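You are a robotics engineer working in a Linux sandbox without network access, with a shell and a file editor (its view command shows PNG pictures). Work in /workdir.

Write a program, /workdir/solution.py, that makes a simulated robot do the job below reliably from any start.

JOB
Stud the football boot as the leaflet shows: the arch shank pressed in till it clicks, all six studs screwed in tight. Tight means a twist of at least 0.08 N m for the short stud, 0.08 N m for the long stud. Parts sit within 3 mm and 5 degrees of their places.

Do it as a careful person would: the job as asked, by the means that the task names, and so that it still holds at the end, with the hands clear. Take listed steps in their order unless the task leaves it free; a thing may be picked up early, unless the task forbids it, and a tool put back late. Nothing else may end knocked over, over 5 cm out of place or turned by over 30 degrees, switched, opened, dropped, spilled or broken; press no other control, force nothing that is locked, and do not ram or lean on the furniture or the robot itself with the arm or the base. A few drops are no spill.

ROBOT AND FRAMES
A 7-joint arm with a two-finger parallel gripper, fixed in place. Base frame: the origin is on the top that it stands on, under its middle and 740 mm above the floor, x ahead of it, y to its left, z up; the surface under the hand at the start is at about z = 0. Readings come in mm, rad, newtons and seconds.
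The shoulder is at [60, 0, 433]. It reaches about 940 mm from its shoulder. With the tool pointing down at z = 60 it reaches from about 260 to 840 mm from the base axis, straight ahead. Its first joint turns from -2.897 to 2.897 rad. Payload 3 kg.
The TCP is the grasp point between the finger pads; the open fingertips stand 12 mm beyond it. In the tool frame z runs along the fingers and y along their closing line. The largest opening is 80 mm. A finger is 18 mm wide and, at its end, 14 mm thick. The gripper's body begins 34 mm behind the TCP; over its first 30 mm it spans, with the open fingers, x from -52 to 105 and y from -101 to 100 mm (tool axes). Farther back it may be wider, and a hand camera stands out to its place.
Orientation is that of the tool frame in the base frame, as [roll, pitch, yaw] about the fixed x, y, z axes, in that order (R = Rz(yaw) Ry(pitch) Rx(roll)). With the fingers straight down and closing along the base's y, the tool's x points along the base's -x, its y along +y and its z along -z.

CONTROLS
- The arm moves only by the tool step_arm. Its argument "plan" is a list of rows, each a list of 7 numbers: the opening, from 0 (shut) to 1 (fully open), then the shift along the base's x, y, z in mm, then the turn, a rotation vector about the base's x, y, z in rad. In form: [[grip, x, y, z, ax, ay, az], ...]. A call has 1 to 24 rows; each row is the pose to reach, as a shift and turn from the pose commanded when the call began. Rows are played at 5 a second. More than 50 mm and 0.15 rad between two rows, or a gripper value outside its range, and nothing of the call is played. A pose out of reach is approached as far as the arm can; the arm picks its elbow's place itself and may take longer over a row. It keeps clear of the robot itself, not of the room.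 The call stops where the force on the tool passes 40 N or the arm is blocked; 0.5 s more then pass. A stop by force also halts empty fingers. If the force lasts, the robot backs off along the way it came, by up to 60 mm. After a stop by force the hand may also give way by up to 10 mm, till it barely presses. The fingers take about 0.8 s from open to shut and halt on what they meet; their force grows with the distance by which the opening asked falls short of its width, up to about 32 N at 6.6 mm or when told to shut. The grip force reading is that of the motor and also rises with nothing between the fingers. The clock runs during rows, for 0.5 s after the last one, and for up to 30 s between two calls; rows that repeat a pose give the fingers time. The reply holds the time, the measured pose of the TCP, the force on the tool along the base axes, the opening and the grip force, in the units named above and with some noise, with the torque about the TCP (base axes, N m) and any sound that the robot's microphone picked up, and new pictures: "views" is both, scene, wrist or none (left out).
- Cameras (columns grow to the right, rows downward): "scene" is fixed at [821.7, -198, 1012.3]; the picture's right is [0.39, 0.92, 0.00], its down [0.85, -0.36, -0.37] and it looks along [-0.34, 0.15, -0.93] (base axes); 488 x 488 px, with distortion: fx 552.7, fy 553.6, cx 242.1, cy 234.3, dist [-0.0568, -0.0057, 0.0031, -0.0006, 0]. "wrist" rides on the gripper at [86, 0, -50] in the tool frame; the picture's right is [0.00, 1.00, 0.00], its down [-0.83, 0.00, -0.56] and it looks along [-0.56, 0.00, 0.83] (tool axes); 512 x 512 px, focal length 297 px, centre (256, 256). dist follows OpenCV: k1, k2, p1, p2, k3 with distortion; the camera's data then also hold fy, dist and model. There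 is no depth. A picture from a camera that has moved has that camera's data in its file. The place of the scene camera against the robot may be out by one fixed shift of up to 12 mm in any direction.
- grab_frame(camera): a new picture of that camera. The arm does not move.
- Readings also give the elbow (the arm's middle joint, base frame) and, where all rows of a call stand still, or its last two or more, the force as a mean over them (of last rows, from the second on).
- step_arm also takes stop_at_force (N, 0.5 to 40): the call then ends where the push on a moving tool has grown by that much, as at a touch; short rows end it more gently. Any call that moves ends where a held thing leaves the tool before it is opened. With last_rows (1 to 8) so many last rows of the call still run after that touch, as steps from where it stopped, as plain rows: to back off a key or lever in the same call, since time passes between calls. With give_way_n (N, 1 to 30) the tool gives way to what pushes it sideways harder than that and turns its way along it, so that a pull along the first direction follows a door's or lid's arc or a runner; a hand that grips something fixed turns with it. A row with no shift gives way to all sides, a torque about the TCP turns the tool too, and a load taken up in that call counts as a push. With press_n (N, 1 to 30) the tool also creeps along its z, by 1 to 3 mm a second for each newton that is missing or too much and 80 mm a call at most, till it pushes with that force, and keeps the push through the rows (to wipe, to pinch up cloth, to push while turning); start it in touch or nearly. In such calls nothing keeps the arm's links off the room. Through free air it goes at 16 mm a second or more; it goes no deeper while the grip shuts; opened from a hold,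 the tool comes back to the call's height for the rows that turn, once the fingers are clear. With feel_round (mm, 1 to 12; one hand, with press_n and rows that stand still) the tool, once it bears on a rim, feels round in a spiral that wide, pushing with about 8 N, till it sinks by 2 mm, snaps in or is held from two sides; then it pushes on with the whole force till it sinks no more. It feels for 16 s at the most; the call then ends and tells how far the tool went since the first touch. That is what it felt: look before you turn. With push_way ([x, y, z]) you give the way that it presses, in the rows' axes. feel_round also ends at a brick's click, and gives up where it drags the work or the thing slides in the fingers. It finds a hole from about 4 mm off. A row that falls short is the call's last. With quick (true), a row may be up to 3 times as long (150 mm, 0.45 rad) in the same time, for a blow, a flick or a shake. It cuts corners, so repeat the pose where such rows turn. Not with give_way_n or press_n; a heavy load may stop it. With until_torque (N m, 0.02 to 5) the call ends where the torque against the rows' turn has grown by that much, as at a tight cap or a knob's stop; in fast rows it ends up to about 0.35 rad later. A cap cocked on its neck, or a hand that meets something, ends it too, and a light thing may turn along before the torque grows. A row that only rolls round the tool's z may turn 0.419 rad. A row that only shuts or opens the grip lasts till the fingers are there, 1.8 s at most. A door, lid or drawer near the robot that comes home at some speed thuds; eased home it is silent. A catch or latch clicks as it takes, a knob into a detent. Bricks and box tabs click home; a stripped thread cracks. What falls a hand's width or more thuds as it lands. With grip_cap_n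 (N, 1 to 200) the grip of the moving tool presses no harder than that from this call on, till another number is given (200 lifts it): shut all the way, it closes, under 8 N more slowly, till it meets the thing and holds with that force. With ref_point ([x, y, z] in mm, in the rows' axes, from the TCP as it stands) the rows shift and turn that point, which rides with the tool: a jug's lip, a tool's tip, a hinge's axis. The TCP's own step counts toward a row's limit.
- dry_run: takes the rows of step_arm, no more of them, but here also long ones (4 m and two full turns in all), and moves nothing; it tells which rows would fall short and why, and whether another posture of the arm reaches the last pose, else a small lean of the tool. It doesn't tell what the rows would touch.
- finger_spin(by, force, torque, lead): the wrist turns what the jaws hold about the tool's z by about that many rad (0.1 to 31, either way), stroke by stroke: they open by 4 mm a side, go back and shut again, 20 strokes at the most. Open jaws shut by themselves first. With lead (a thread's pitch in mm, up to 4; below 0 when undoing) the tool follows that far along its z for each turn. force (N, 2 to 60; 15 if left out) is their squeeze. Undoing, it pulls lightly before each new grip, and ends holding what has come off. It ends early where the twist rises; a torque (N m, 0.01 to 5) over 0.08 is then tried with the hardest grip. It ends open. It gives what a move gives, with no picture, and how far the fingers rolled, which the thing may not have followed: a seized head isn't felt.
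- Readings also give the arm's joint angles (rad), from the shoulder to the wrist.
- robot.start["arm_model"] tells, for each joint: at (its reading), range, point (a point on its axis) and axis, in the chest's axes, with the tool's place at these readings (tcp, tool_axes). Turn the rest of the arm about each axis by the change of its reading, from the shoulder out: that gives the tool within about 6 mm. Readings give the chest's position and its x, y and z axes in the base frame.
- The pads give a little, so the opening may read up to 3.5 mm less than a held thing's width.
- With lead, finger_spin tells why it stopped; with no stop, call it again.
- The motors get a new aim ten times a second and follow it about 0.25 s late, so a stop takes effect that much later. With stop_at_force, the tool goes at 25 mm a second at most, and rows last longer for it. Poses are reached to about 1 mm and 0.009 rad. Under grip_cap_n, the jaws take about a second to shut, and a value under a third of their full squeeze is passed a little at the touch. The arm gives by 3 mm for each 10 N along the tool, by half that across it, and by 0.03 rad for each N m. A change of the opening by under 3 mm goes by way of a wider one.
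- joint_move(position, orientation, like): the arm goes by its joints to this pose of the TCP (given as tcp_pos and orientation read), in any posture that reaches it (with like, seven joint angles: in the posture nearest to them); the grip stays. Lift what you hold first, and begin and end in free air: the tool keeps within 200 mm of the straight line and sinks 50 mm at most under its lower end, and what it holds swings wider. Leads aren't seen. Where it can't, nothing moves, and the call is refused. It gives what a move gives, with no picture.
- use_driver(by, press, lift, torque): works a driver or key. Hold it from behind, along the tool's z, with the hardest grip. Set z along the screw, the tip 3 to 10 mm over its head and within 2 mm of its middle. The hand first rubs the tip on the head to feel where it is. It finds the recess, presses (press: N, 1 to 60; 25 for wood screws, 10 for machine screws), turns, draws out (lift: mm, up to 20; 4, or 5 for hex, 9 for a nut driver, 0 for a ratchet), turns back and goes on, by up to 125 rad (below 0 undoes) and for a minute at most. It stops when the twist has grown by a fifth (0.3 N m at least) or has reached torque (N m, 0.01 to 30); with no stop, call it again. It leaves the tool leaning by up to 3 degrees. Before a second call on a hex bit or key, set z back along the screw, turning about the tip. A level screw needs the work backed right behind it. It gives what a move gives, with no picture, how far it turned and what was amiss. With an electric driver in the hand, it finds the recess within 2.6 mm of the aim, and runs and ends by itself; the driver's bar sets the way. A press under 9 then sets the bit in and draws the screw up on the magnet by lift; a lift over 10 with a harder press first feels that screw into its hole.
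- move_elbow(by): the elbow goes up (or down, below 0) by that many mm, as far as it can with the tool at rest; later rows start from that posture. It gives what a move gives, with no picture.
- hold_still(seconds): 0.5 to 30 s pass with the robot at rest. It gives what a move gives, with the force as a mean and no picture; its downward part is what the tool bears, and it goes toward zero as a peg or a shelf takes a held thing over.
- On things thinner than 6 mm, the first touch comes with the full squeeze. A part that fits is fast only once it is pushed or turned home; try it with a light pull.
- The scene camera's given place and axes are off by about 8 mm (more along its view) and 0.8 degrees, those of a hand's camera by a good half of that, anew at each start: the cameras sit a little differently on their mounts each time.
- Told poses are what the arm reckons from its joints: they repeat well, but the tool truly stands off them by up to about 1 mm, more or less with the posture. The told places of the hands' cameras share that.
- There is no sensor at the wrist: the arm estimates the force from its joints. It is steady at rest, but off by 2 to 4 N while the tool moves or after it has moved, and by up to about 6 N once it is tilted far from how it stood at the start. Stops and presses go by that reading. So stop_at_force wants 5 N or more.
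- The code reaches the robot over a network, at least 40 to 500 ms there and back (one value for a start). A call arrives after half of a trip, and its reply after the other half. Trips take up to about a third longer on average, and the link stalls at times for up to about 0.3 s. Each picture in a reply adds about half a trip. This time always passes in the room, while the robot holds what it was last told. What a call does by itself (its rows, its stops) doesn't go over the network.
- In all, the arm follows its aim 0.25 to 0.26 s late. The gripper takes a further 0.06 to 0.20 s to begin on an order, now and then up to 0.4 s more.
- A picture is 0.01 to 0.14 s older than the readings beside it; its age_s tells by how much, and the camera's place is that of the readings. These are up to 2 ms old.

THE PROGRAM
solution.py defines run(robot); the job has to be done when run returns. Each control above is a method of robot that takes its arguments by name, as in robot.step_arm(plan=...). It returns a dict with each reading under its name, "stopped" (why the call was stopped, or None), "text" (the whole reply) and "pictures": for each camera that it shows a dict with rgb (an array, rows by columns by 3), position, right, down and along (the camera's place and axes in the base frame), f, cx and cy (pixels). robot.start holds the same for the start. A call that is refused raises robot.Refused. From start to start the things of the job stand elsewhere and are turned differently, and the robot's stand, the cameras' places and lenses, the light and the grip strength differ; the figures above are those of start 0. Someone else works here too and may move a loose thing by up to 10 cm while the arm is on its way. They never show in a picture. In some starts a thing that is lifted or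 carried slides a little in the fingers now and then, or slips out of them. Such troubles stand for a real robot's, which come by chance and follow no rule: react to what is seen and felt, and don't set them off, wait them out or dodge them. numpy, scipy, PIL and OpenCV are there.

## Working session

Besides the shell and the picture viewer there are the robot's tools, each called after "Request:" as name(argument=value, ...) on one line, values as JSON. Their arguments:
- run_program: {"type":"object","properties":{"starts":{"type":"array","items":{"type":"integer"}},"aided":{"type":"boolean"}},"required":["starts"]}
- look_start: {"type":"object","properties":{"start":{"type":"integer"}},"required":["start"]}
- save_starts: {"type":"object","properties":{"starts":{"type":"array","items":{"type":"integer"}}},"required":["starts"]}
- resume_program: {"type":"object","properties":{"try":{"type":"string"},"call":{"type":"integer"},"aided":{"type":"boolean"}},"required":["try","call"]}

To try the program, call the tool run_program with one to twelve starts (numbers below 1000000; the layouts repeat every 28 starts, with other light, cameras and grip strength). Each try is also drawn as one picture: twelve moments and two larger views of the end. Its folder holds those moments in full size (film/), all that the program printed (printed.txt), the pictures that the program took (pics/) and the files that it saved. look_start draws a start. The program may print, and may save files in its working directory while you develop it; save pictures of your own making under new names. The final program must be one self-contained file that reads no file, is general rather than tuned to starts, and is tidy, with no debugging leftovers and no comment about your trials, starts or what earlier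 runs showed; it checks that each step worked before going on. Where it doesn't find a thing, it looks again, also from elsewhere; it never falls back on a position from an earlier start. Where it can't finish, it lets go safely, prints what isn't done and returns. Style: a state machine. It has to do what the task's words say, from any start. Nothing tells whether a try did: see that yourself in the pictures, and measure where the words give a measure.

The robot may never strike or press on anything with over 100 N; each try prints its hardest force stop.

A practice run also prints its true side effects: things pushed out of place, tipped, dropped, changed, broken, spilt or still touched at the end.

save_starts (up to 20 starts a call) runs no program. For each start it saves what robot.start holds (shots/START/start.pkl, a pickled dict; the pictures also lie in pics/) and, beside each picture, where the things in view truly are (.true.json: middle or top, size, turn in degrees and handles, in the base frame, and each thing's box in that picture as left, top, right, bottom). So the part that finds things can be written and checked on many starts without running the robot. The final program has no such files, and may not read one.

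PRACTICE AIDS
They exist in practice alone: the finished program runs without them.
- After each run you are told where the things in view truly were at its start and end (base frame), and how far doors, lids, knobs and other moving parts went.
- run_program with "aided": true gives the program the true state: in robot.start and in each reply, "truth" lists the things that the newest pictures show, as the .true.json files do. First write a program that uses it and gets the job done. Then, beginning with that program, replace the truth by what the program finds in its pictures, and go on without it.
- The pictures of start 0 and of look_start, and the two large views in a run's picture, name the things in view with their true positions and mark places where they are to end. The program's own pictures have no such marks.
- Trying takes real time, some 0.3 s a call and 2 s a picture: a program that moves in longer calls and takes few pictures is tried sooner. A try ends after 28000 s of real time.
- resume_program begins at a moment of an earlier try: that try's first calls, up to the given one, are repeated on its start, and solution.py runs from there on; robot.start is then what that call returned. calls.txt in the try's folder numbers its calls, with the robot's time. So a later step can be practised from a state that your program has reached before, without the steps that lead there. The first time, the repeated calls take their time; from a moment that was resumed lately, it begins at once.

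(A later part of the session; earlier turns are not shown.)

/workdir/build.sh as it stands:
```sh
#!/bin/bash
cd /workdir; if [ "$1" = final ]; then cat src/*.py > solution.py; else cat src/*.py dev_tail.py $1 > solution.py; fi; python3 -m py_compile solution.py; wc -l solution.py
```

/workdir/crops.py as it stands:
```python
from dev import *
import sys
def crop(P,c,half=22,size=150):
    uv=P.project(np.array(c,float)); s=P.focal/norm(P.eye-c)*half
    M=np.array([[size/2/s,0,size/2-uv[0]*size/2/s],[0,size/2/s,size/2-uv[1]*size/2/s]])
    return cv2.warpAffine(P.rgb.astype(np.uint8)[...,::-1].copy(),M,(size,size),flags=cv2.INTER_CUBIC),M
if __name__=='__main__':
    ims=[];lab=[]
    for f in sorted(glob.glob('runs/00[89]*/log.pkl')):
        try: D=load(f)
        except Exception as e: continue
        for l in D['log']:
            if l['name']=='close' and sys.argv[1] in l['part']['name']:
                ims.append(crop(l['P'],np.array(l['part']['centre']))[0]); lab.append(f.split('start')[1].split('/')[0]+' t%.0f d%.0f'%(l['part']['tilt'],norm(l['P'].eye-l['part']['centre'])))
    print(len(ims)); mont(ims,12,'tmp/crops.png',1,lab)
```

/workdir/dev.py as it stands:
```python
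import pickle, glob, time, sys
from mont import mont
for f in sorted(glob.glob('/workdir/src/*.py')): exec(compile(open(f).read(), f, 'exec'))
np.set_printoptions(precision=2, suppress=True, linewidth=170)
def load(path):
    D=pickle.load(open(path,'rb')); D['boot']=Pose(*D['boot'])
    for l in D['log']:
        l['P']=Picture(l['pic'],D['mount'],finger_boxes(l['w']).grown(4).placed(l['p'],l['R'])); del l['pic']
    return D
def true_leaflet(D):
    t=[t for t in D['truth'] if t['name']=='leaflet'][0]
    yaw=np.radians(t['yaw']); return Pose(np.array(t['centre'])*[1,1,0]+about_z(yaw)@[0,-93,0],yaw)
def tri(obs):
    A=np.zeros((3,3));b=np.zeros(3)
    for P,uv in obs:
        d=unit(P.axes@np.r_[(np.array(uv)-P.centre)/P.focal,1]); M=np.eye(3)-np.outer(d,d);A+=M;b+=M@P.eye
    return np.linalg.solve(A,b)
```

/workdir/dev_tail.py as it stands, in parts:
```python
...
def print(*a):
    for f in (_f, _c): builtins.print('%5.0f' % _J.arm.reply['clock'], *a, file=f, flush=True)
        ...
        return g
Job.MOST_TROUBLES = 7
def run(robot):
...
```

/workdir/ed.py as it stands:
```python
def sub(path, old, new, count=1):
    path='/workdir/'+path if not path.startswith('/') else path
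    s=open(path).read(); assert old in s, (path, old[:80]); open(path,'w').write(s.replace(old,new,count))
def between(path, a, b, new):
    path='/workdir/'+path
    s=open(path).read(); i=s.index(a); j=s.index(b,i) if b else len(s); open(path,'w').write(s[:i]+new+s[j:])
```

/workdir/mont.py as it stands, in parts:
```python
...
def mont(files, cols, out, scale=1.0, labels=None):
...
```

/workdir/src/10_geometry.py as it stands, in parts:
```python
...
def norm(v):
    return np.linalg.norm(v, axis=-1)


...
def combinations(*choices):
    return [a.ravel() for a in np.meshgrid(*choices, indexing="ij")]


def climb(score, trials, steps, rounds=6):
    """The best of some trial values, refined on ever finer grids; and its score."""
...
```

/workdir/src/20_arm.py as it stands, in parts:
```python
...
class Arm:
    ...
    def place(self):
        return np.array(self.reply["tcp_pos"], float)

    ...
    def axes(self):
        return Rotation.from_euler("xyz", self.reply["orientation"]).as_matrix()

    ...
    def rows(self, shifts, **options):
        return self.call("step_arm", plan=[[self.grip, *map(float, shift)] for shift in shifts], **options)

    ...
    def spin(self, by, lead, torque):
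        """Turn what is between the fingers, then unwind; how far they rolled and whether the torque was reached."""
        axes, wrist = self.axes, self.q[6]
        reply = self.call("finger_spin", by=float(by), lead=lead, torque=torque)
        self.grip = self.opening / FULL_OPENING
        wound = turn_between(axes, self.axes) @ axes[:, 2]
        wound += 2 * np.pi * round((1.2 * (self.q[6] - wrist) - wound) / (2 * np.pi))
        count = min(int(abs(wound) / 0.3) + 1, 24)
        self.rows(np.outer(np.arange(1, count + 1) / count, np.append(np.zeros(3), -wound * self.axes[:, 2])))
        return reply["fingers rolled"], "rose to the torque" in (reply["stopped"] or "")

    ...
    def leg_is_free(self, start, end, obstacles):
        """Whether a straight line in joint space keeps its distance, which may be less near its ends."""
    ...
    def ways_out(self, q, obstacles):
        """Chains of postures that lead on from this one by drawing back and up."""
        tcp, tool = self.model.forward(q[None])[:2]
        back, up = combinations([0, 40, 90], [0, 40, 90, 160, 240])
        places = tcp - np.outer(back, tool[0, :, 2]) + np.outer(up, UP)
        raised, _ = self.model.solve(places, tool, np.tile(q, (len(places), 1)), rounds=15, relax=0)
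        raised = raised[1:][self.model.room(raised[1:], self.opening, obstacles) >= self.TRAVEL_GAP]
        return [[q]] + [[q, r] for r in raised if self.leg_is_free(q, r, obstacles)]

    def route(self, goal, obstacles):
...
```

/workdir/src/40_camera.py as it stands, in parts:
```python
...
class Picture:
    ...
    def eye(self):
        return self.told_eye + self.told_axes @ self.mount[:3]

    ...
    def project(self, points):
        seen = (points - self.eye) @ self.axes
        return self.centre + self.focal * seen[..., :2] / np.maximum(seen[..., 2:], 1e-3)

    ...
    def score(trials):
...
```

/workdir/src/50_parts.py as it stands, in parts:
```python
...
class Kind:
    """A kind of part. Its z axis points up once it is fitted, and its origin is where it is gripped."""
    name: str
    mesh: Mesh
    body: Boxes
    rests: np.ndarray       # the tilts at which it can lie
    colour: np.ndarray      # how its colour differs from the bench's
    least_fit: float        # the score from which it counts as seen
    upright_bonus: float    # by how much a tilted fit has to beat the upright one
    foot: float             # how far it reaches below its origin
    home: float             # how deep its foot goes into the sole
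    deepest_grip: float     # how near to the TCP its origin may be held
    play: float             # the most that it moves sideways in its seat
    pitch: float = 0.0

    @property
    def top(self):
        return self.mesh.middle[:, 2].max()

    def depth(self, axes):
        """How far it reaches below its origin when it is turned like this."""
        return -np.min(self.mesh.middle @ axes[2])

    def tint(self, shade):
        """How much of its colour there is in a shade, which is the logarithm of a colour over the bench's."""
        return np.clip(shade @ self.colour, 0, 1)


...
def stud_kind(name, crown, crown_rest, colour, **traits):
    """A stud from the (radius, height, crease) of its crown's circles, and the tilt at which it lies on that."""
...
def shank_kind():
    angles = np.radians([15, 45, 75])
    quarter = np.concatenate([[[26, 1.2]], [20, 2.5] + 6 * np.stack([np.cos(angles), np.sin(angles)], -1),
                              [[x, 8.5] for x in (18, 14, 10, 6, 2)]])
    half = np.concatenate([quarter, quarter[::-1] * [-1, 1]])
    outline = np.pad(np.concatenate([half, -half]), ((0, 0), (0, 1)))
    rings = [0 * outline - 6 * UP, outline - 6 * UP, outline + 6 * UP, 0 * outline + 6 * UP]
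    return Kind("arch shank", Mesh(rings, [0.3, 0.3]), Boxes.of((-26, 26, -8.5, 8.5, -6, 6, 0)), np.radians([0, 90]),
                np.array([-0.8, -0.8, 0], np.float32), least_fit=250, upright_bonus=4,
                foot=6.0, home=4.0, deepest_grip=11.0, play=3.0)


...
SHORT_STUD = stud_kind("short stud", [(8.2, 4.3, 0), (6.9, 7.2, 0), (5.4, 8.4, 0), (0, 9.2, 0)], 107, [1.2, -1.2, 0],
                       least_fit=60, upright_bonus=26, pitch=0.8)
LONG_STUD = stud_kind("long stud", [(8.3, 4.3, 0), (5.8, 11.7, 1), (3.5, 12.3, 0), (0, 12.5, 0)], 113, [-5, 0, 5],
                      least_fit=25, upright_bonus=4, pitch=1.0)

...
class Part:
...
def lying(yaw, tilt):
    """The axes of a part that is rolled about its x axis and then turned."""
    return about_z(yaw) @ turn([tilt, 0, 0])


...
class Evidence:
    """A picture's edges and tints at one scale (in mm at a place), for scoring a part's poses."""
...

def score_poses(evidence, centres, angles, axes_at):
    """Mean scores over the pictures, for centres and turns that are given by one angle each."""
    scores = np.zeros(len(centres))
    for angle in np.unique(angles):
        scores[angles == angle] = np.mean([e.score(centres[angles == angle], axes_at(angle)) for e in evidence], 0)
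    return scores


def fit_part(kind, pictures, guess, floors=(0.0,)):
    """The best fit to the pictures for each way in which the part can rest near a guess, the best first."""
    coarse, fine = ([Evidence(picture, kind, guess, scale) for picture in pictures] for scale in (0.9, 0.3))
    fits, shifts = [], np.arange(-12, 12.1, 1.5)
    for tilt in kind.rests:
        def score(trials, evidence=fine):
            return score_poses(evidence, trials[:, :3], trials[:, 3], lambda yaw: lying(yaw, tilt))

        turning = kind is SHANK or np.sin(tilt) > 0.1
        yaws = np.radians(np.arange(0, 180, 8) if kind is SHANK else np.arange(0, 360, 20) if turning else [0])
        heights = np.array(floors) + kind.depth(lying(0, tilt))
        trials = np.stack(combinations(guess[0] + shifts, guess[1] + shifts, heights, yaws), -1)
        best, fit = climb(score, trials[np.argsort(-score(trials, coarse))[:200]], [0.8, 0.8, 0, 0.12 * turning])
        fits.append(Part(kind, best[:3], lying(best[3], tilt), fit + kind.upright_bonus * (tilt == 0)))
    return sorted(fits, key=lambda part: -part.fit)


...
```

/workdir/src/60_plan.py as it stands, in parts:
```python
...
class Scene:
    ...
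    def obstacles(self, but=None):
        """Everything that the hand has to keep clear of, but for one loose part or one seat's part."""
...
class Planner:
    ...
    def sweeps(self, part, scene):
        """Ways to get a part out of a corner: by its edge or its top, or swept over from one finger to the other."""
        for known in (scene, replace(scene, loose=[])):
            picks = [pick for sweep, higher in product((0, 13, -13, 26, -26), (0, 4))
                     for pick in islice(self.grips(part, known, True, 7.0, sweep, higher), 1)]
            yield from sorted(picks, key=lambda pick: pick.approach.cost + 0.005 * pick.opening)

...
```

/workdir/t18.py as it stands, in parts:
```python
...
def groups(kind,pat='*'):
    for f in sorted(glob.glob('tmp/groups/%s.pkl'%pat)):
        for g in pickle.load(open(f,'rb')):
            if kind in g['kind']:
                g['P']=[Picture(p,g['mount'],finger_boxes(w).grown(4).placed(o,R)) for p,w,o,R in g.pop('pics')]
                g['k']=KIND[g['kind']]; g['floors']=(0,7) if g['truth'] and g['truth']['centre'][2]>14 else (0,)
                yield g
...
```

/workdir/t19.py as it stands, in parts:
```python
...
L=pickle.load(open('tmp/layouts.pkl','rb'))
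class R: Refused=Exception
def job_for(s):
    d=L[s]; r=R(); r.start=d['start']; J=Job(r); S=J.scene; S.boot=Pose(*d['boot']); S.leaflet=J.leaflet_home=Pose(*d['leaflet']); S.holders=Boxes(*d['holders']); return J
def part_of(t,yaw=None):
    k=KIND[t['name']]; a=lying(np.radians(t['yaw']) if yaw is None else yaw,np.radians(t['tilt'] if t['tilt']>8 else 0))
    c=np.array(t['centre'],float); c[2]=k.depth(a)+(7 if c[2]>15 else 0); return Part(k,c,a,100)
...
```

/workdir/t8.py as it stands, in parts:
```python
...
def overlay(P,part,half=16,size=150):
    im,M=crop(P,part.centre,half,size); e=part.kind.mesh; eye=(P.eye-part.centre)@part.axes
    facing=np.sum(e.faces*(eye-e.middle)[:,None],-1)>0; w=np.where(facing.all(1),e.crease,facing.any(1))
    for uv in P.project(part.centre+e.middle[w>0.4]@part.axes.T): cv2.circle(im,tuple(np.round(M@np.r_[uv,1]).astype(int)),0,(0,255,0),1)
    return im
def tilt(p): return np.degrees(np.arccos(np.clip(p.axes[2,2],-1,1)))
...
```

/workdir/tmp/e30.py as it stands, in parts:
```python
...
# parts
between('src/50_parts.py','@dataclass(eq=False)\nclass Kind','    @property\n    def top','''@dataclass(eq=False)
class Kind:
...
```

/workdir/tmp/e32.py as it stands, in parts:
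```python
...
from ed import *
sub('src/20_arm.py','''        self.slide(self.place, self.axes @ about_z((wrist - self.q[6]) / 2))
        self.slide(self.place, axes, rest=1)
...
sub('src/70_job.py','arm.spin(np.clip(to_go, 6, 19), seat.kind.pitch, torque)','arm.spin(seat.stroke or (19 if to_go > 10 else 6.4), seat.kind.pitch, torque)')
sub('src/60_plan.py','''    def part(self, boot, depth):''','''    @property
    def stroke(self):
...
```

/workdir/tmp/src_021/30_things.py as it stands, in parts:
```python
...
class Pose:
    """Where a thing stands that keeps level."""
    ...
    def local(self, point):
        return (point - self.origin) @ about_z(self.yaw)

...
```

```bash
cd /workdir && export OMP_NUM_THREADS=1 && cat > t26.py <<'E'
from t19 import *
s=115; J=job_for(s); S=J.scene; M=J.arm.model; A=J.arm
parts=[part_of(t) for t in L[s]['parts'][:7]]
p=min(parts,key=lambda p:norm(p.centre)); S.loose=[p]
for seat in S.seats[:3]: seat.filled=seat.done=True
ob=S.obstacles()
def creep(self,q,obstacles,sig):
    chain=[q]; R=[]
    for _ in range(10):
        trials=np.clip(chain[-1]+self.random.normal(0,sig,(500,7))*[1,0.6,1,0.6,2,1.5,3]*self.random.uniform(0.2,1,(500,1)),self.model.low,self.model.high)
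        room=self.model.room(trials,self.opening,obstacles)
        order=np.argsort(-room)[:100:5]
        best=next((i for i in order if self.leg_is_free(chain[-1],trials[i],obstacles)),None)
        if best is not None:
            chain.append(trials[best]); R.append(round(room[best]))
            if room[best]>=self.TRAVEL_GAP: break
    return chain,R
for q,op in pickle.load(open('tmp/k3.pkl','rb'))[1::2]:
    A.reply=dict(A.reply,gripper_width=op)
    for sig in (0.05,0.1):
      for k in range(3):
        t0=time.time(); c,r=creep(A,q,ob,sig); print(sig,r,'%.1fs'%(time.time()-t0),c[-1])
E
python3 t26.py
```

```text
0.05 [9, 10, 13, 17, 20, 21, 23] 0.8s [ 0.87  0.63 -0.28  2.82  1.74  0.48  2.04]
0.05 [9, 8, 11, 15, 22, 29] 0.5s [ 0.93  0.54 -0.33  2.83  1.81  0.56  2.04]
0.05 [8, 9, 9, 12, 14, 18, 23] 0.6s [ 0.92  0.63 -0.37  2.82  1.75  0.57  2.04]
0.1 [8, 9, 12, 15, 22, 34] 0.5s [ 0.84  0.49 -0.29  2.77  1.64  0.88  1.94]
0.1 [6, 16, 26] 0.3s [ 0.86  0.55 -0.34  2.78  1.91  0.7   2.04]
0.1 [6, 13, 14, 21, 39] 0.4s [ 1.23  0.53 -0.45  2.79  1.68  0.6   2.04]
0.05 [7, 7, 8, 8, 7, 8, 9, 8, 7, 9] 0.9s [ 0.85  0.71 -0.33  2.91  1.27  0.19  2.04]
0.05 [7, 8, 8, 8, 8, 8, 9, 14, 16, 21] 1.0s [ 0.79  0.66 -0.18  2.81  1.71  0.31  2.04]
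0.05 [6, 8, 8, 8, 9, 11, 13, 16, 19, 23] 0.9s [ 0.6   0.55 -0.12  2.83  1.71  0.45  2.04]
0.1 [7, 23] 0.2s [ 0.62  0.45 -0.05  2.86  1.76  0.3   2.04]
0.1 [6, 8, 15, 22, 40] 0.4s [ 1.04  0.48 -0.25  2.81  1.75  0.38  2.04]
0.1 [5, 8, 6, 6, 6, 6, 7, 5, 7, 6] 1.0s [ 0.74  0.61 -0.28  2.92  1.29  0.25  2.04]
0.05 [8, 7, 8, 12, 15, 20, 23] 0.6s [ 0.63  0.56 -0.14  2.81  1.73  0.43  2.04]
0.05 [8, 8, 9, 10, 13, 15, 18, 20, 25] 0.8s [ 0.5   0.57 -0.03  2.83  1.64  0.33  2.04]
0.05 [8, 10, 13, 15, 20, 24] 0.6s [0.37 0.54 0.13 2.84 1.55 0.33 2.03]
0.1 [7, 7, 11, 15, 16, 19, 20, 34] 0.8s [0.84 0.58 0.05 2.68 2.13 0.12 1.95]
0.1 [6, 6, 7, 13, 21, 40] 0.6s [0.51 0.5  0.19 2.78 1.78 0.13 2.04]
0.1 [7, 5, 5, 9, 8, 18, 27] 0.7s [ 0.67  0.57 -0.01  2.8   1.75  0.27  2.04]
```

```bash
cd /workdir && export OMP_NUM_THREADS=1 && python3 - <<'E'
from ed import *
sub('src/20_arm.py','''        return [[q]] + [[q, r] for r in raised if self.leg_is_free(q, r, obstacles)]
''','''        chains = [[q, r] for r in raised if self.leg_is_free(q, r, obstacles)]
        return [[q]] + (chains or [self.wriggle_out(q, obstacles) for _ in range(3)])

    def wriggle_out(self, q, obstacles):
        """A chain of short legs from a tight posture towards more room."""
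        chain = [q]
        for _ in range(10):
            steps = self.random.normal(0, [0.1, 0.06, 0.1, 0.06, 0.2, 0.15, 0.3], (500, 7))
            trials = np.clip(chain[-1] + steps * self.random.uniform(0.2, 1, (500, 1)), self.model.low, self.model.high)
            roomiest = trials[np.argsort(-self.model.room(trials, self.opening, obstacles))[:100:5]]
            chain += islice((trial for trial in roomiest if self.leg_is_free(chain[-1], trial, obstacles)), 1)
            if self.model.room(chain[-1][None], self.opening, obstacles)[0] >= self.TRAVEL_GAP:
                break
        return chain
''')
sub('src/60_plan.py','product((0, 13, -13, 26, -26), (0, 4))','product((0, 13, -13, 20, -20, 26, -26), (0, 3.5, 7))')
sub('src/20_arm.py','''        count = min(int(abs(wound) / 0.3) + 1, 24)
        self.rows(np.outer(np.arange(1, count + 1) / count, np.append(np.zeros(3), -wound * self.axes[:, 2])))
''','''        shares = np.linspace(0, 1, min(int(abs(wound) / 0.3) + 2, 24))
        self.rows([[0, 0, 2, *(-share * wound * self.axes[:, 2])] for share in shares])
''')
E
(python3 t19.py 0 3 25 > tmp/a.txt &  python3 t19.py 1 3 25 > tmp/b.txt; wait; cat tmp/a.txt tmp/b.txt); python3 t17.py 'runs/02[2-5]_*'; ls tmp/groups | wc -l
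```

```text
   noway sweeps 74.0 [ 0.69  0.64 -0.32  2.92  1.17  0.27  2.04] 5.54 [4.61]
3 sh t0 [ 167. -142.] r172 lean -28 LAY -28 off [ 0.  0. 13.] w18 op60 gap 3 try1 legs10 57s
25 sh t0 [ 20. -60.] r466 lean -28 ins -28 off [ 0. -0.  8.] w17 op33 gap 7 try0 legs1 2s
25 lo t0 [-115.  -28.] r342 lean 16 LAY 16 off [ 3.5 -0.  13. ] w18 op74 gap 3 try0 legs3 105s
65
```

```bash
cd /workdir && export OMP_NUM_THREADS=1 && (time python3 t18.py short 3 > tmp/a.txt 2>&1 &  python3 t18.py long 3 > tmp/b.txt 2>&1; wait); cat tmp/a.txt tmp/b.txt
```

```text
Still running in the background as job /tmp/bash_jobs.1000/4f082a7d61a8 (pid 7568).
```

```bash
cd /workdir && cat tmp/a.txt tmp/b.txt | cut -c1-150
```

```text
014_start113 t 180 OK  [ 0.3  0.6 -0.3] 180:103 0:69 42:62 90:59 107:44
014_start114 t 90 OK  [ 0.3  0.4 -0.2] 90:173 107:149 42:129 0:89 180:51
014_start119 t 0 BAD [ 2.7 -0.6 -0.2] 0:148 42:121 107:110 90:107 180:85
015_start126 t 180 OK  [-0.5  0.1 -0.3] 180:104 90:63 0:61 42:60 107:58
015_start128 t 90 OK  [ 1.  -1.6 -0.2] 90:105 0:99 42:93 107:88 180:27
015_start130 t 180 OK  [-0.8 -0.5 -0.3] 180:123 90:98 107:89 0:88 42:86
022_start140 t 0 BAD [   1.9  -12.7 -114.2] 0:-17 90:-22 107:-24 42:-30 180:-57
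022_start142 t 0 BAD [  10.1    9.8 -125.2] 90:-47 0:-49 107:-60 42:-73 180:-84
022_start142 t 0 BAD [   7.4    8.2 -124.2] 0:-40 90:-47 107:-51 42:-61 180:-80
022_start142 t 90 OK  [-0.5  0.6 -0.2] 90:145 107:125 42:118 0:83 180:52
022_start142 t 90 OK  [-1.   0.6 -0.2] 90:177 107:106 42:87 0:80 180:44
022_start146 t 0 BAD [ -12.7  -14.4 -117.2] 0:-36 107:-50 90:-54 42:-61 180:-77
022_start146 t 0 BAD [-0.2 -1.9 -0.9] 42:137 0:131 90:115 107:114 180:106
022_start147 t 0 BAD [   4.9   -6.1 -115.2] 0:-12 42:-16 107:-20 90:-34 180:-49
022_start147 t 90 OK  [-0.6  0.  -0.2] 90:150 107:90 0:83 42:81 180:53
022_start147 t 0 BAD [ -15.     5.1 -115.2] 90:-58 107:-59 0:-62 42:-82 180:-93
022_start147 t 90 OK  [-2.   0.6 -0.2] 90:104 42:97 107:93 0:90 180:29
022_start147 t 90 OK  [-1.7  0.7 -0.2] 90:101 42:77 107:76 0:75 180:6
022_start147 t 90 OK  [-1.6  0.6 -0.2] 90:100 42:83 0:79 107:74 180:7
022_start148 t 0 BAD [   8.5    6.4 -124.2] 0:-15 42:-22 90:-28 107:-37 180:-56
022_start148 t 0 BAD [   7.3    7.9 -118.2] 90:-1 107:-22 0:-30 42:-39 180:-61
022_start148 t 42 OK  [-0.4 -0.1  1.1] 42:140 107:113 0:100 90:99 180:55
022_start148 t 42 OK  [-1.3  1.1  1.1] 42:130 107:106 90:94 0:93 180:70
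022_start150 t 0 BAD [   7.3   -9.4 -121.2] 0:-58 90:-68 107:-70 42:-83 180:-90
022_start150 t 180 OK  [ 0.1 -0.6 -0.3] 180:126 0:105 107:94 90:88 42:73
022_start150 t 180 OK  [ 0.1 -0.6 -0.3] 180:104 0:92 107:71 42:71 90:70
022_start150 t 180 OK  [ 0.  -0.6 -0.3] 180:125 0:98 90:77 107:75 42:74
022_start150 t 180 OK  [ 0.3 -0.6 -0.3] 180:131 0:101 107:79 42:77 90:76
022_start150 t 140 BAD [-0.2  1.5 -1.9] 42:105 0:89 107:73 90:69 180:45
022_start151 t 0 BAD [ 0.5  0.  -0.9] 42:139 0:131 90:127 107:117 180:94
022_start152 t 90 OK  [ 0.3 -0.5 -0.2] 90:143 0:109 107:109 42:100 180:23
022_start152 t 90 OK  [ 0.3  0.3 -0.2] 90:138 0:113 42:112 107:109 180:32
024_start154 t 180 OK  [-0.3 -0.3 -0.3] 180:111 90:68 42:61 0:59 107:57
024_start154 t 90 OK  [-0.4  0.  -0.2] 90:137 107:97 42:87 0:75 180:46
024_start155 t 0 BAD [-0.8  1.3 -0.9] 42:140 0:122 90:110 107:99 180:93
024_start155 t 42 OK  [ 0.2 -0.4  1.1] 42:99 107:86 90:82 0:78 180:66
024_start155 t 0 BAD [-0.4  0.1 -0.9] 42:151 0:145 90:128 107:126 180:114
024_start156 t 90 OK  [ 2.2 -0.7 -0.2] 90:132 0:105 42:105 107:104 180:30
024_start156 t 90 OK  [ 1.2 -0.7 -0.2] 90:141 107:113 42:111 0:104 180:34
024_start158 t 180 OK  [ 0.2 -0.2 -0.3] 180:117 0:94 90:93 42:87 107:86
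024_start158 t 90 OK  [ 0.4 -0.4 -0.2] 90:165 42:113 107:111 0:104 180:56
024_start158 t 90 OK  [ 1.   0.  -0.2] 90:158 0:105 107:103 42:87 180:47
025_start167 t 40 OK  [-1.2  0.5  1.1] 42:168 0:138 107:137 90:113 180:111
025_start168 t 0 BAD [ 0.9  0.9 -0.9] 42:132 0:116 90:111 107:106 180:76
025_start168 t 0 BAD [ 0.8  2.2 -0.9] 42:134 0:129 90:102 107:102 180:74
025_start168 t 0 BAD [ 1.   0.8 -0.9] 42:132 0:117 90:111 107:103 180:81
025_start168 t 0 BAD [ 1.2  1.7 -0.9] 42:142 0:135 107:119 90:117 180:81
025_start169 t 180 OK  [ 0.4 -0.2 -0.3] 180:120 0:78 42:70 90:62 107:58
025_start169 t 90 OK  [ 0.7  0.5 -0.2] 90:172 107:119 0:108 42:107 180:67
025_start170 t 90 OK  [ 0.3 -0.4 -0.2] 90:165 107:146 42:126 0:89 180:61
025_start170 t 90 OK  [ 0.6 -0.6 -0.2] 90:182 107:119 42:83 0:72 180:43
025_start174 t 0 BAD [-0.  -1.9 -0.9] 42:138 0:129 90:118 107:110 180:92
025_start175 t 0 BAD [-1.2  0.8 -0.9] 42:132 0:119 90:112 107:105 180:87
025_start175 t 0 BAD [-1.4  0.4 -0.9] 42:111 0:104 107:90 90:88 180:67
025_start175 t 42 OK  [-0.5  0.6  1.1] 42:93 90:80 0:74 107:67 180:44
025_start175 t 180 OK  [-0.   1.3 -0.3] 180:61 107:59 42:58 90:50 0:42
025_start175 t 90 OK  [-1.9 -0.  -0.2] 90:116 107:91 42:56 0:54 180:26
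025_start184 t 90 OK  [-0.1 -0.3 -0.2] 90:116 107:101 42:92 0:91 180:31
308 ok; err sd [0.75 0.73 0.16] max [2.33 2.17 1.06] fit [ 60.64 120.55 157.26] margin [ 1.22  8.98 24.72 41.99]
absent [-39, -54, -59, -61, -61, -66]
015_start125 t 90 OK  [ 0.1  0.3 -0.2] 90:132 113:78 0:49 42:45 180:32
015_start126 t 113 OK  [-0.3  1.3  0.4] 113:82 90:51 42:40 0:18 180:0
016_start135 t 180 OK  [0.8 0.8 0.5] 180:160 0:93 42:90 90:78 113:71
016_start136 t 90 OK  [ 0.5 -0.7 -0.2] 90:134 113:73 0:55 42:55 180:46
022_start152 t 0 BAD [ 0.4  1.  -1.6] 113:66 0:64 180:55 90:45 42:43
024_start153 t 90 OK  [ 0.9  0.9 -0.2] 90:120 113:76 0:49 42:47 180:35
024_start153 t 90 OK  [ 0.4  0.6 -0.2] 90:117 113:59 42:38 0:25 180:14
024_start154 t 113 OK  [ 0.  -0.   0.4] 113:78 90:52 42:39 0:25 180:6
024_start154 t 90 OK  [ 0.3 -0.2 -0.2] 90:109 113:58 42:38 0:21 180:8
024_start163 t 180 OK  [-0.7  0.6  0.5] 180:150 42:88 0:85 113:80 90:72
024_start163 t 90 OK  [-1.1 -0.5 -0.2] 90:115 113:63 42:50 180:33 0:26
024_start164 t 90 OK  [ 0.2  0.4 -0.2] 90:125 113:68 42:54 180:38 0:36
024_start164 t 90 OK  [ 0.4  1.3 -0.2] 90:98 113:54 42:34 0:12 180:5
025_start168 t 53 BAD [-1.   0.4 -0.6] 113:63 42:61 90:56 0:47 180:33
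025_start168 t 53 BAD [0.4 1.3 0.2] 42:72 113:65 90:57 0:52 180:41
025_start170 t 42 OK  [-0.  -1.5  0.2] 42:97 113:57 90:52 0:33 180:33
119 ok; err sd [0.72 0.74 0.15] max [2.1  2.4  0.47] fit [50.51 63.47 86.86] margin [ 1.4   6.67 17.23 38.62]
absent [96, 89, 88, 80, 72, 70, 60, 59]
```

```bash
cd /workdir && export OMP_NUM_THREADS=1 && sed -n 1,30p t8.py | grep -n "def overlay" -A14; cat > t28.py <<'E'
from t18 import *
ims=[];lab=[]
for pat in ('024_start155','025_start168','025_start175','025_start167'):
  for g in groups('short',pat):
    t=g['truth']; Ps=g['P'][:3]
    if len(Ps)<3 or not t: continue
    F=fit_part(g['k'],Ps,g['guess'],g['floors']); p=F[0]
    if round(tilt(p))!=42 or len(ims)>=54: continue
    u=[f for f in F if tilt(f)<1][0]
    for P in Ps:
        for part in (None,p,u):
            if part is None:
                c=P.project(p.centre); r=16*P.focal/norm(p.centre-P.eye); 
                M=np.array([[2*r/130,0,c[0]-r],[0,2*r/130,c[1]-r]]); ims.append(cv2.warpAffine(P.rgb,M,(130,130),flags=cv2.INTER_CUBIC|cv2.WARP_INVERSE_MAP).clip(0,255).astype(np.uint8))
            else: ims.append(overlay(P,part,16,130))
            lab.append('%s t%d'%(pat[-3:],t['tilt']) if part is None else '')
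mont(ims,9,'tmp/short.png',1,lab)
E
python3 t28.py
```

```text
9:def overlay(P,part,half=16,size=150):
10-    im,M=crop(P,part.centre,half,size); e=part.kind.mesh; eye=(P.eye-part.centre)@part.axes
11-    facing=np.sum(e.faces*(eye-e.middle)[:,None],-1)>0; w=np.where(facing.all(1),e.crease,facing.any(1))
12-    for uv in P.project(part.centre+e.middle[w>0.4]@part.axes.T): cv2.circle(im,tuple(np.round(M@np.r_[uv,1]).astype(int)),0,(0,255,0),1)
13-    return im
14-def tilt(p): return np.degrees(np.arccos(np.clip(p.axes[2,2],-1,1)))
15-if __name__=='__main__':
16-  rng=np.random.default_rng(0); ims=[];lab=[]
17-  for s,t,Ps in groups():
18-    if sys.argv[1] not in t['name']: continue
19-    k=KIND[t['name']]; t0=time.time(); c=np.array(t['centre'])
20-    F=fit_part(k,Ps,c+rng.normal(0,3,3),floors=(0,7) if t['foot_top_z'][0]>3 else (0,))
21-    p=F[0]; mid=p.centre+p.axes[:,2]*{SHANK:0,SHORT_STUD:-0.6,LONG_STUD:1.0}[k]
22-    ok=abs(tilt(p)-t['tilt'])<5 and norm(mid-c)<2.5
23-    print(s,len(Ps),'t',t['tilt'],'OK ' if ok else 'BAD',(mid-c).round(1),' '.join('%.0f:%.0f'%(tilt(p),p.fit) for p in F),'%.1fs'%(time.time()-t0), (round((np.degrees(heading(p.axes[:,0]))-t['yaw']+90)%180-90,1) if k is SHANK else ''))
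```

View /workdir/tmp/short.png

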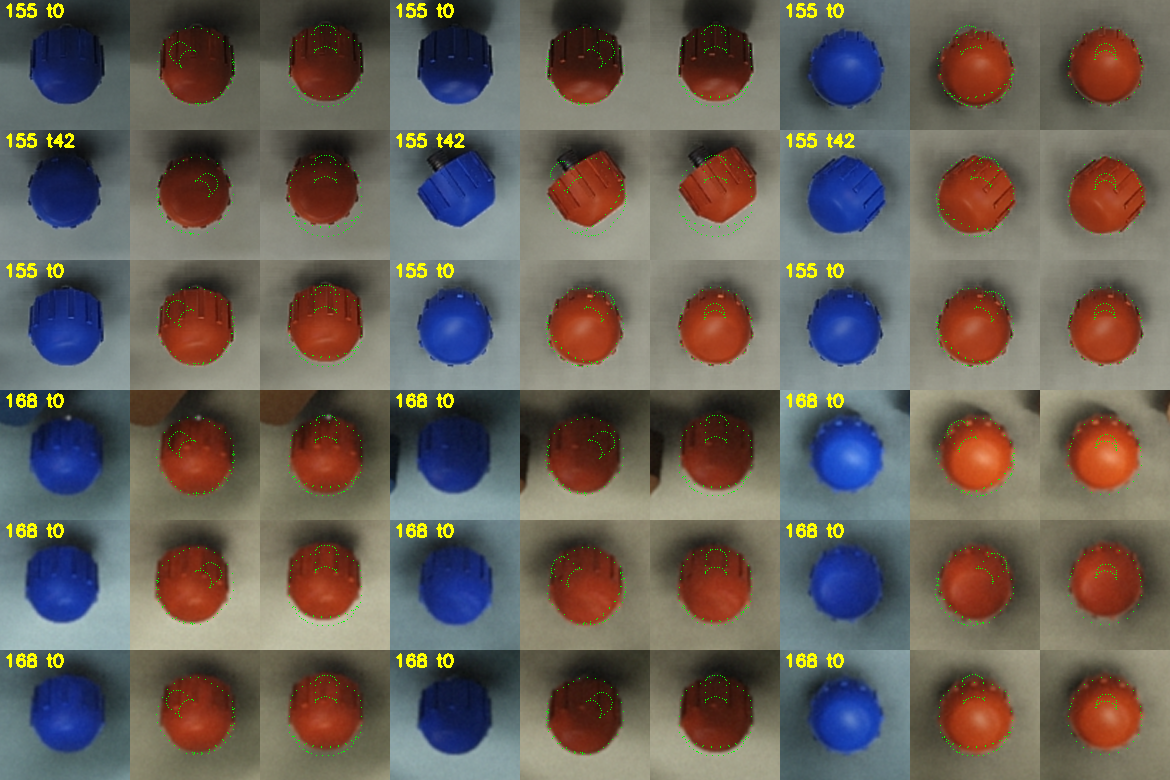

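```bash
cd /workdir && export OMP_NUM_THREADS=1 && cat > t29.py <<'E'
from t18 import *
from scipy.optimize import minimize
import copy
G=[]
for g in groups('short'):
    t=g['truth']
    if t and t['tilt']<3 and len(g['P'])>=3 and abs(t['centre'][2]-9.8)<0.5 and norm((t['centre']-g['guess'])[:2])<12:
        if len(G)<400 and np.random.default_rng(len(G)+int(abs(t['centre'][0]))).uniform()<0.3:
            c=np.array(t['centre'])+[0,0,0.6]; G.append((g['run'],c,[Evidence(P,SHORT_STUD,c,0.3) for P in g['P'][:3]]))
        if len(G)>=45: break
print(len(G))
def fit(c,E,dz):
    s=np.arange(-3,3.1,1.0)
    return climb(lambda C:np.mean([e.score(C,np.eye(3)) for e in E],0),c+np.stack(combinations(s,s,[0]),-1),[0.5,0.5,dz],rounds=4)
R=[fit(c,E,0.6) for _,c,E in G]; Z=np.array([r[0][2]-10.4 for r in R]); print('dz',Z.mean(),Z.std(),np.mean([r[1] for r in R]),np.mean([fit(c,E,0)[1] for _,c,E in G]))
C0=[fit(c,E,0)[0] for _,c,E in G]
def total(v):
    crown=[(v[0],4.3,0),(v[1],v[2],0),(v[3],v[4],0),(0,v[5],0)]
    SHORT_STUD.mesh=stud_kind('s',crown,107,[1.2,-1.2,0],least_fit=0,upright_bonus=0).mesh
    around=np.array([[0,0,0],[.3,0,0],[-.3,0,0],[0,.3,0],[0,-.3,0]])
    return -np.mean([np.mean([e.score(c+around,np.eye(3)) for e in E],0).max() for c,(_,_,E) in zip(C0,G)])
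v0=np.array([8.2,6.9,7.2,5.4,8.4,9.2]); print(total(v0))
r=minimize(total,v0,method='Powell',options=dict(maxfev=260,xtol=0.03,ftol=1e-3)); print(r.x,r.fun)
E
time python3 t29.py
```

```text
45
dz 0.04820666666666599 0.5483747798773718 139.08201274559022 134.946601510222
-134.92932483389623
[  1.26   8.82  -4.42   8.74  10.63 -29.42] -263.55881238786
real	0m47.149s
user	0m35.889s
sys	0m9.010s
```

```bash
cd /workdir && export OMP_NUM_THREADS=1 && cat > t30.py <<'E'
# per-picture refinement variants; stores the scores for each rest
from t18 import *
out=[]
for n,g in enumerate(groups(sys.argv[1])):
    t=g['truth']; Ps=g['P'][:3]; k=g['k']
    if len(Ps)<3 or n%int(sys.argv[3])!=int(sys.argv[2]): continue
    if t and t['centre'][2]>60: continue
    F=sorted(fit_part(k,Ps,g['guess'],g['floors']),key=tilt); E=[Evidence(P,k,g['guess'],0.3) for P in Ps]
    row=dict(run=g['run'],t=t and t['tilt'],tilts=[round(tilt(p)) for p in F],base=[p.fit-k.upright_bonus*(tilt(p)<1) for p in F])
    for name,w in (('w2',2),('w6',6)):
        row[name]=[np.mean([climb(lambda C:e.score(C,p.axes)-w*norm(C-p.centre)**2,p.centre[None],[0.6,0.6,0.6],rounds=4)[1] for e in E]) for p in F]
    out.append(row)
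pickle.dump(out,open('tmp/v_%s%s.pkl'%(sys.argv[1],sys.argv[2]),'wb'))
E
(python3 t30.py short 0 2 & python3 t30.py short 1 2; wait); cat > t31.py <<'E'
import pickle,glob,sys,numpy as np
R=sum((pickle.load(open(f,'rb')) for f in glob.glob('tmp/v_%s*.pkl'%sys.argv[1])),[])
for v in [k for k in R[0] if k not in('run','t','tilts')]:
    print(v)
    up=np.array([r[v] for r in R if r['t'] is not None and r['t']<8]); T=R[0]['tilts']
    for j in range(1,len(T)): 
        true=[round(r[v][j]-r[v][0]) for r in R if r['t'] is not None and abs(r['t']-T[j])<8]
        print('  ',T[j],'over upright when upright',np.sort(up[:,j]-up[:,0])[::-1][:8].round(),'when true',sorted(true)[:10])
    print('   best when absent',sorted([round(max(r[v])) for r in R if r['t'] is None])[::-1][:10],'least when there',np.sort(up[:,0])[:4].round())
E
python3 t31.py short
```

```text
base
   42 over upright when upright [44. 42. 41. 39. 35. 34. 33. 33.] when true [45, 47, 56, 64, 65]
   90 over upright when upright [22. 21. 20. 20. 19. 15. 14. 12.] when true [32, 39, 47, 51, 51, 52, 53, 59, 63, 79]
   107 over upright when upright [16. 13. 12. 12. 12. 12. 11. 11.] when true []
   180 over upright when upright [  1.  -3.  -5.  -6. -10. -11. -11. -12.] when true [38, 45, 46, 50, 53, 56, 60, 61, 68, 68]
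   best when absent [-78, -79, -81] least when there [78. 90. 91. 93.]
w2
   42 over upright when upright [34. 29. 28. 27. 27. 25. 25. 24.] when true [38, 40, 43, 44, 48]
   90 over upright when upright [20. 11. 10.  9.  6.  5.  3.  3.] when true [26, 41, 44, 53, 55, 57, 62, 62, 65, 67]
   107 over upright when upright [13. 11. 10.  8.  6.  4.  4.  2.] when true []
   180 over upright when upright [ -1.  -3.  -8. -11. -13. -14. -18. -19.] when true [22, 28, 29, 30, 32, 32, 33, 47, 49, 56]
   best when absent [-78, -78, -80] least when there [ 98. 101. 103. 108.]
w6
   42 over upright when upright [34. 31. 29. 26. 24. 24. 24. 24.] when true [45, 45, 46, 52, 54]
   90 over upright when upright [20. 13. 11.  8.  7.  5.  5.  2.] when true [30, 44, 44, 52, 53, 62, 62, 64, 64, 66]
   107 over upright when upright [13. 11. 11. 10.  7.  5.  2.  2.] when true []
   180 over upright when upright [  0.  -5.  -9. -12. -13. -16. -17. -20.] when true [24, 30, 33, 35, 35, 36, 38, 53, 57, 67]
   best when absent [-78, -79, -80] least when there [ 97. 100. 102. 104.]
```

```bash
cd /workdir && export OMP_NUM_THREADS=1 && (python3 t30.py long 0 2 & python3 t30.py long 1 2; wait); python3 t31.py long; python3 - <<'E'
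import pickle,glob
R=sum((pickle.load(open(f,'rb')) for f in glob.glob('/workdir/tmp/v_long*.pkl')),[])
print([(r['run'],round(max(r['base']))) for r in R if r['t'] is None])
E
```

```text
base
   42 over upright when upright [ -2.  -6.  -6.  -7.  -8.  -8. -11. -12.] when true [68]
   90 over upright when upright [  3.   0.  -0.  -3.  -4.  -8. -12. -13.] when true [74, 83, 88, 90, 93, 93, 94, 96]
   113 over upright when upright [ 6.  3.  2.  0. -3. -4. -5. -5.] when true [57, 68]
   180 over upright when upright [ -0.  -3.  -5.  -7.  -7.  -8.  -9. -10.] when true [68, 71]
   best when absent [96, 89, 88, 80, 72, 70, 60, 59, 49, 39] least when there [47. 54. 54. 56.]
w2
   42 over upright when upright [ -7.  -8. -10. -11. -12. -13. -14. -15.] when true [70]
   90 over upright when upright [  1.  -2.  -3.  -4.  -6. -12. -14. -16.] when true [65, 79, 80, 91, 94, 98, 99, 101]
   113 over upright when upright [ 0. -1. -7. -7. -7. -7. -8. -8.] when true [59, 78]
   180 over upright when upright [ -9. -10. -10. -11. -11. -11. -12. -13.] when true [55, 57]
   best when absent [103, 98, 94, 91, 79, 77, 74, 66, 55, 50] least when there [50. 64. 66. 66.]
w6
   42 over upright when upright [ -5.  -7. -10. -10. -11. -12. -13. -14.] when true [71]
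   90 over upright when upright [ -1.  -2.  -2.  -2.  -5. -13. -15. -16.] when true [67, 81, 81, 95, 97, 101, 102, 102]
   113 over upright when upright [ 1. -0. -4. -5. -6. -6. -7. -7.] when true [59, 79]
   180 over upright when upright [ -5.  -7.  -9. -10. -11. -11. -12. -13.] when true [58, 58]
   best when absent [101, 98, 90, 90, 76, 75, 74, 65, 53, 50] least when there [48. 57. 63. 65.]
[('014_start113', 72), ('014_start115', 60), ('014_start116', -61), ('014_start118', -7), ('014_start120', 49), ('014_start123', -59), ('015_start124', 33), ('015_start127', 59), ('015_start129', -60), ('016_start132', 89), ('016_start134', 88), ('016_start136', -39), ('016_start138', -62), ('016_start138', -57), ('014_start112', 39), ('014_start114', -45), ('014_start117', -57), ('014_start119', -25), ('014_start120', -60), ('014_start121', -30), ('015_start125', 70), ('015_start128', -52), ('015_start131', -31), ('016_start133', 80), ('016_start134', -58), ('016_start135', 96), ('016_start137', -62), ('016_start139', -55), ('016_start139', -62)]
```

```bash
cd /workdir && export OMP_NUM_THREADS=1 && cat > t28.py <<'E'
from t18 import *
ims=[];lab=[]
for g in groups('long','01[456]*'):
    if g['truth'] or len(g['P'])<3: continue
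    Ps=g['P'][:3]; F=fit_part(g['k'],Ps,g['guess'],g['floors']); p=F[0]
    if p.fit>25:
        for P in Ps: ims.append(overlay(P,p,30,110)); lab.append('%s %d'%(g['run'][-3:],p.fit))
        print(g['run'],Pose(*g['boot']).local(p.centre).round(),round(tilt(p)),end='; ')
mont(ims,9,'tmp/long.png',1,lab)
E
python3 t28.py
```

```text
014_start112 [-184.  191. -120.] 90; 014_start113 [-164.   24. -119.] 90; 014_start115 [-133.  -88. -119.] 90; 014_start120 [ 291.  399. -119.] 113; 015_start124 [ 415.  399. -119.] 113; 015_start125 [-156.  105. -119.] 90; 015_start127 [-162.   69. -117.] 113; 016_start132 [ -11.  105. -119.] 42; 016_start133 [ -80. -139. -119.] 90; 016_start134 [-100.   86. -118.] 42; 016_start135 [-139.   59. -120.] 90; 
```

View /workdir/tmp/long.png

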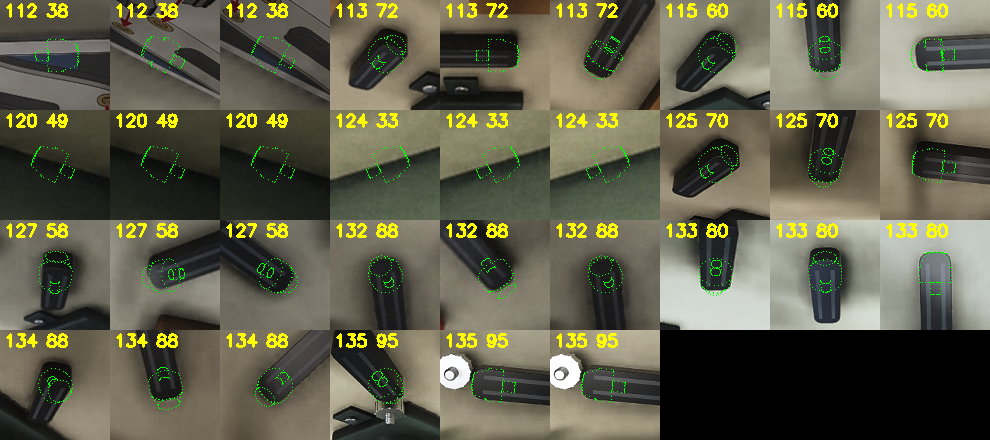

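```bash
cd /workdir && export OMP_NUM_THREADS=1 && python3 - <<'E'
from ed import *
f='src/50_parts.py'
sub(f,'''    colour: np.ndarray      # how its colour differs from the bench's
    least_fit: float        # the score from which it counts as seen
    upright_bonus: float    # by how much a tilted fit has to beat the upright one
''','''    colour: np.ndarray      # how its colour differs from the bench's
    least_fit: float        # the score from which it counts as seen
    handicaps: tuple        # by how much the fit for each rest has to beat the upright one
''')
sub(f,'least_fit=250, upright_bonus=4,','least_fit=250, handicaps=(0, 4),')
sub(f,'least_fit=60, upright_bonus=26, pitch=0.8','least_fit=40, handicaps=(0, 10, 23, 23, 38), pitch=0.8')
sub(f,'least_fit=25, upright_bonus=4, pitch=1.0','least_fit=25, handicaps=(0, 15, 15, 15, 15), pitch=1.0')
sub(f,'    for tilt in kind.rests:\n','    for tilt, handicap in zip(kind.rests, kind.handicaps):\n')
sub(f,'''        best, fit = climb(score, trials[np.argsort(-score(trials, coarse))[:200]], [0.8, 0.8, 0, 0.12 * turning])
        fits.append(Part(kind, best[:3], lying(best[3], tilt), fit + kind.upright_bonus * (tilt == 0)))
''','''        best, _ = climb(score, trials[np.argsort(-score(trials, coarse))[:200]], [0.8, 0.8, 0, 0.12 * turning])
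        centre, axes = best[:3], lying(best[3], tilt)
        fits.append(Part(kind, centre, axes, np.mean([e.score_near(centre, axes) for e in fine]) - handicap))
''')
sub(f,'''

def score_poses(''','''
    def score_near(self, centre, axes):
        """The score of a pose, allowing for the small error in the camera's place."""
        return climb(lambda centres: self.score(centres, axes) - 6 * norm(centres - centre) ** 2,
                     centre[None], [0.6, 0.6, 0.6], rounds=4)[1]


def score_poses(''')
E
grep -n "upright_bonus" src/*.py dev_tail.py; sed -i 's/Job.MOST_TROUBLES = 7/Job.MOST_TROUBLES = 12/' dev_tail.py; ./build.sh
```

```text
1734 solution.py
```

```bash
cd /workdir && grep -h -i "slipped\|left the tool\|leaves\|thud\|has left" runs/02[1-5]*/notes.txt | cut -c1-210 | head -50
```

```text
  198 STOP 102 ['slide', 'grip', 'run', 'run'] stopped in row 7: the held thing left the tool; the commanded pose is now the measured one [-122.6  130.   -63.8] [ 0.52  0.55 -0.13  2.72 -0.48 -0.14 -0.51]
  208 LAY_DOWN: the long stud has slipped out of the fingers
  440 STOP 190 ['slide', 'grip', 'run', 'run'] stopped in row 5: the held thing left the tool; the commanded pose is now the measured one [28.8 29.6 42. ] [-0.71  0.33 -0.27  2.42 -0.47  0.66 -0.68]
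  441 GRIP: the short stud has slipped out of the fingers
  106 STOP 64 ['travel', 'reach', 'take_up', 'insert'] the held thing left the tool; the commanded pose is now the measured one [-52.6 -79.5  62. ] [ 0.02  0.11 -0.28  2.73  1.88  0.09  0.13]
  109 INSERT: the arm was stopped: the held thing left the tool; the commanded pose is now the measured one
 1647 STOP 382 ['slide', 'screw', 'run', 'run'] stopped in row 2: the held thing left the tool; the commanded pose is now the measured one [69.  16.6 13.8] [ 2.43  1.36 -1.26  1.95  1.53  1.21  2.08]
 1701 STOP 418 ['slide', 'grip', 'run', 'run'] stopped in row 5: the held thing left the tool; the commanded pose is now the measured one [69.1 19.  40.5] [ 1.68  0.57 -0.39  2.26 -0.3  -0.02 -2.33]
 1703 GRIP: the short stud has slipped out of the fingers
  572 STOP 220 ['travel', 'reach', 'take_up', 'insert'] the held thing left the tool; the commanded pose is now the measured one [  90.3 -238.    43. ] [-0.49  0.68  0.52  1.92  2.21 -0.52  0.45]
  572 HEARD ['travel', 'reach', 'take_up'] ['heard: thud'] thud
  574 INSERT: the arm was stopped: the held thing left the tool; the commanded pose is now the measured one
  955 HEARD ['spin', 'screw', 'run'] ['heard: thud'] thud
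  397 STOP 170 ['slide', 'grip', 'run', 'run'] stopped in row 5: the held thing left the tool; the commanded pose is now the measured one [22.8 29.1 39.6] [-0.28  0.24 -0.04  2.58 -1.91  0.18 -0.83]
  398 GRIP: the short stud has slipped out of the fingers
 1102 HEARD ['set_opening', 'let_go', 'finish'] ['heard: thud'] thud
  679 GRIP: the short stud has slipped out of the fingers
  679 STOP 307 ['slide', 'ease_off', 'recover', 'run'] stopped in row 1: the held thing left the tool; the commanded pose is now the measured one [  39.9 -219.2  -64. ] [-1.66  0.73 -0.14  2.12  0.29  0.31  0.8
  192 STOP 111 ['travel', 'reach', 'take_up', 'insert'] the held thing left the tool; the commanded pose is now the measured one [44.3 37.8 48.8] [ 0.79  0.27 -0.14  2.52  0.11  0.34  1.1 ]
  194 INSERT: the arm was stopped: the held thing left the tool; the commanded pose is now the measured one
  158 STOP 105 ['travel', 'reach', 'take_up', 'insert'] the held thing left the tool [49.9 49.4 43.9] [ 1.5  0.3 -1.2  2.9  0.7  0.4  1.8]
  158 HEARD ['travel', 'reach', 'take_up'] ['heard: thud'] thud
  160 INSERT: the arm was stopped: the held thing left the tool; the commanded pose is now the measured one
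  458 STOP 194 ['slide', 'grip', 'run', 'run']  row 8: the held thing left the tool [215.3 -83.4 -64.5] [ 0.5  0.9 -0.1  1.8  0.2  0.5  1.5]
  461 GRIP: the short stud has slipped out of the fingers
  924 GRIP: the short stud has slipped out of the fingers
  924 STOP 332 ['slide', 'ease_off', 'recover', 'run']  row 2: the held thing left the tool [357.3  91.6 -59.5] [ 0.2  1.3 -0.   1.1 -0.3  0.5 -2.3]
  185 STOP 113 ['slide', 'settle', 'touch', 'lay_down']  row 3: the held thing left the tool [  38.5 -217.4  -89.3] [ 0.5  0.9 -0.5  2.4 -0.1 -0.2  1.3]
  186 LAY_DOWN: the arm was stopped: stopped in row 3: the held thing left the tool; the commanded pose is now the measured one
```

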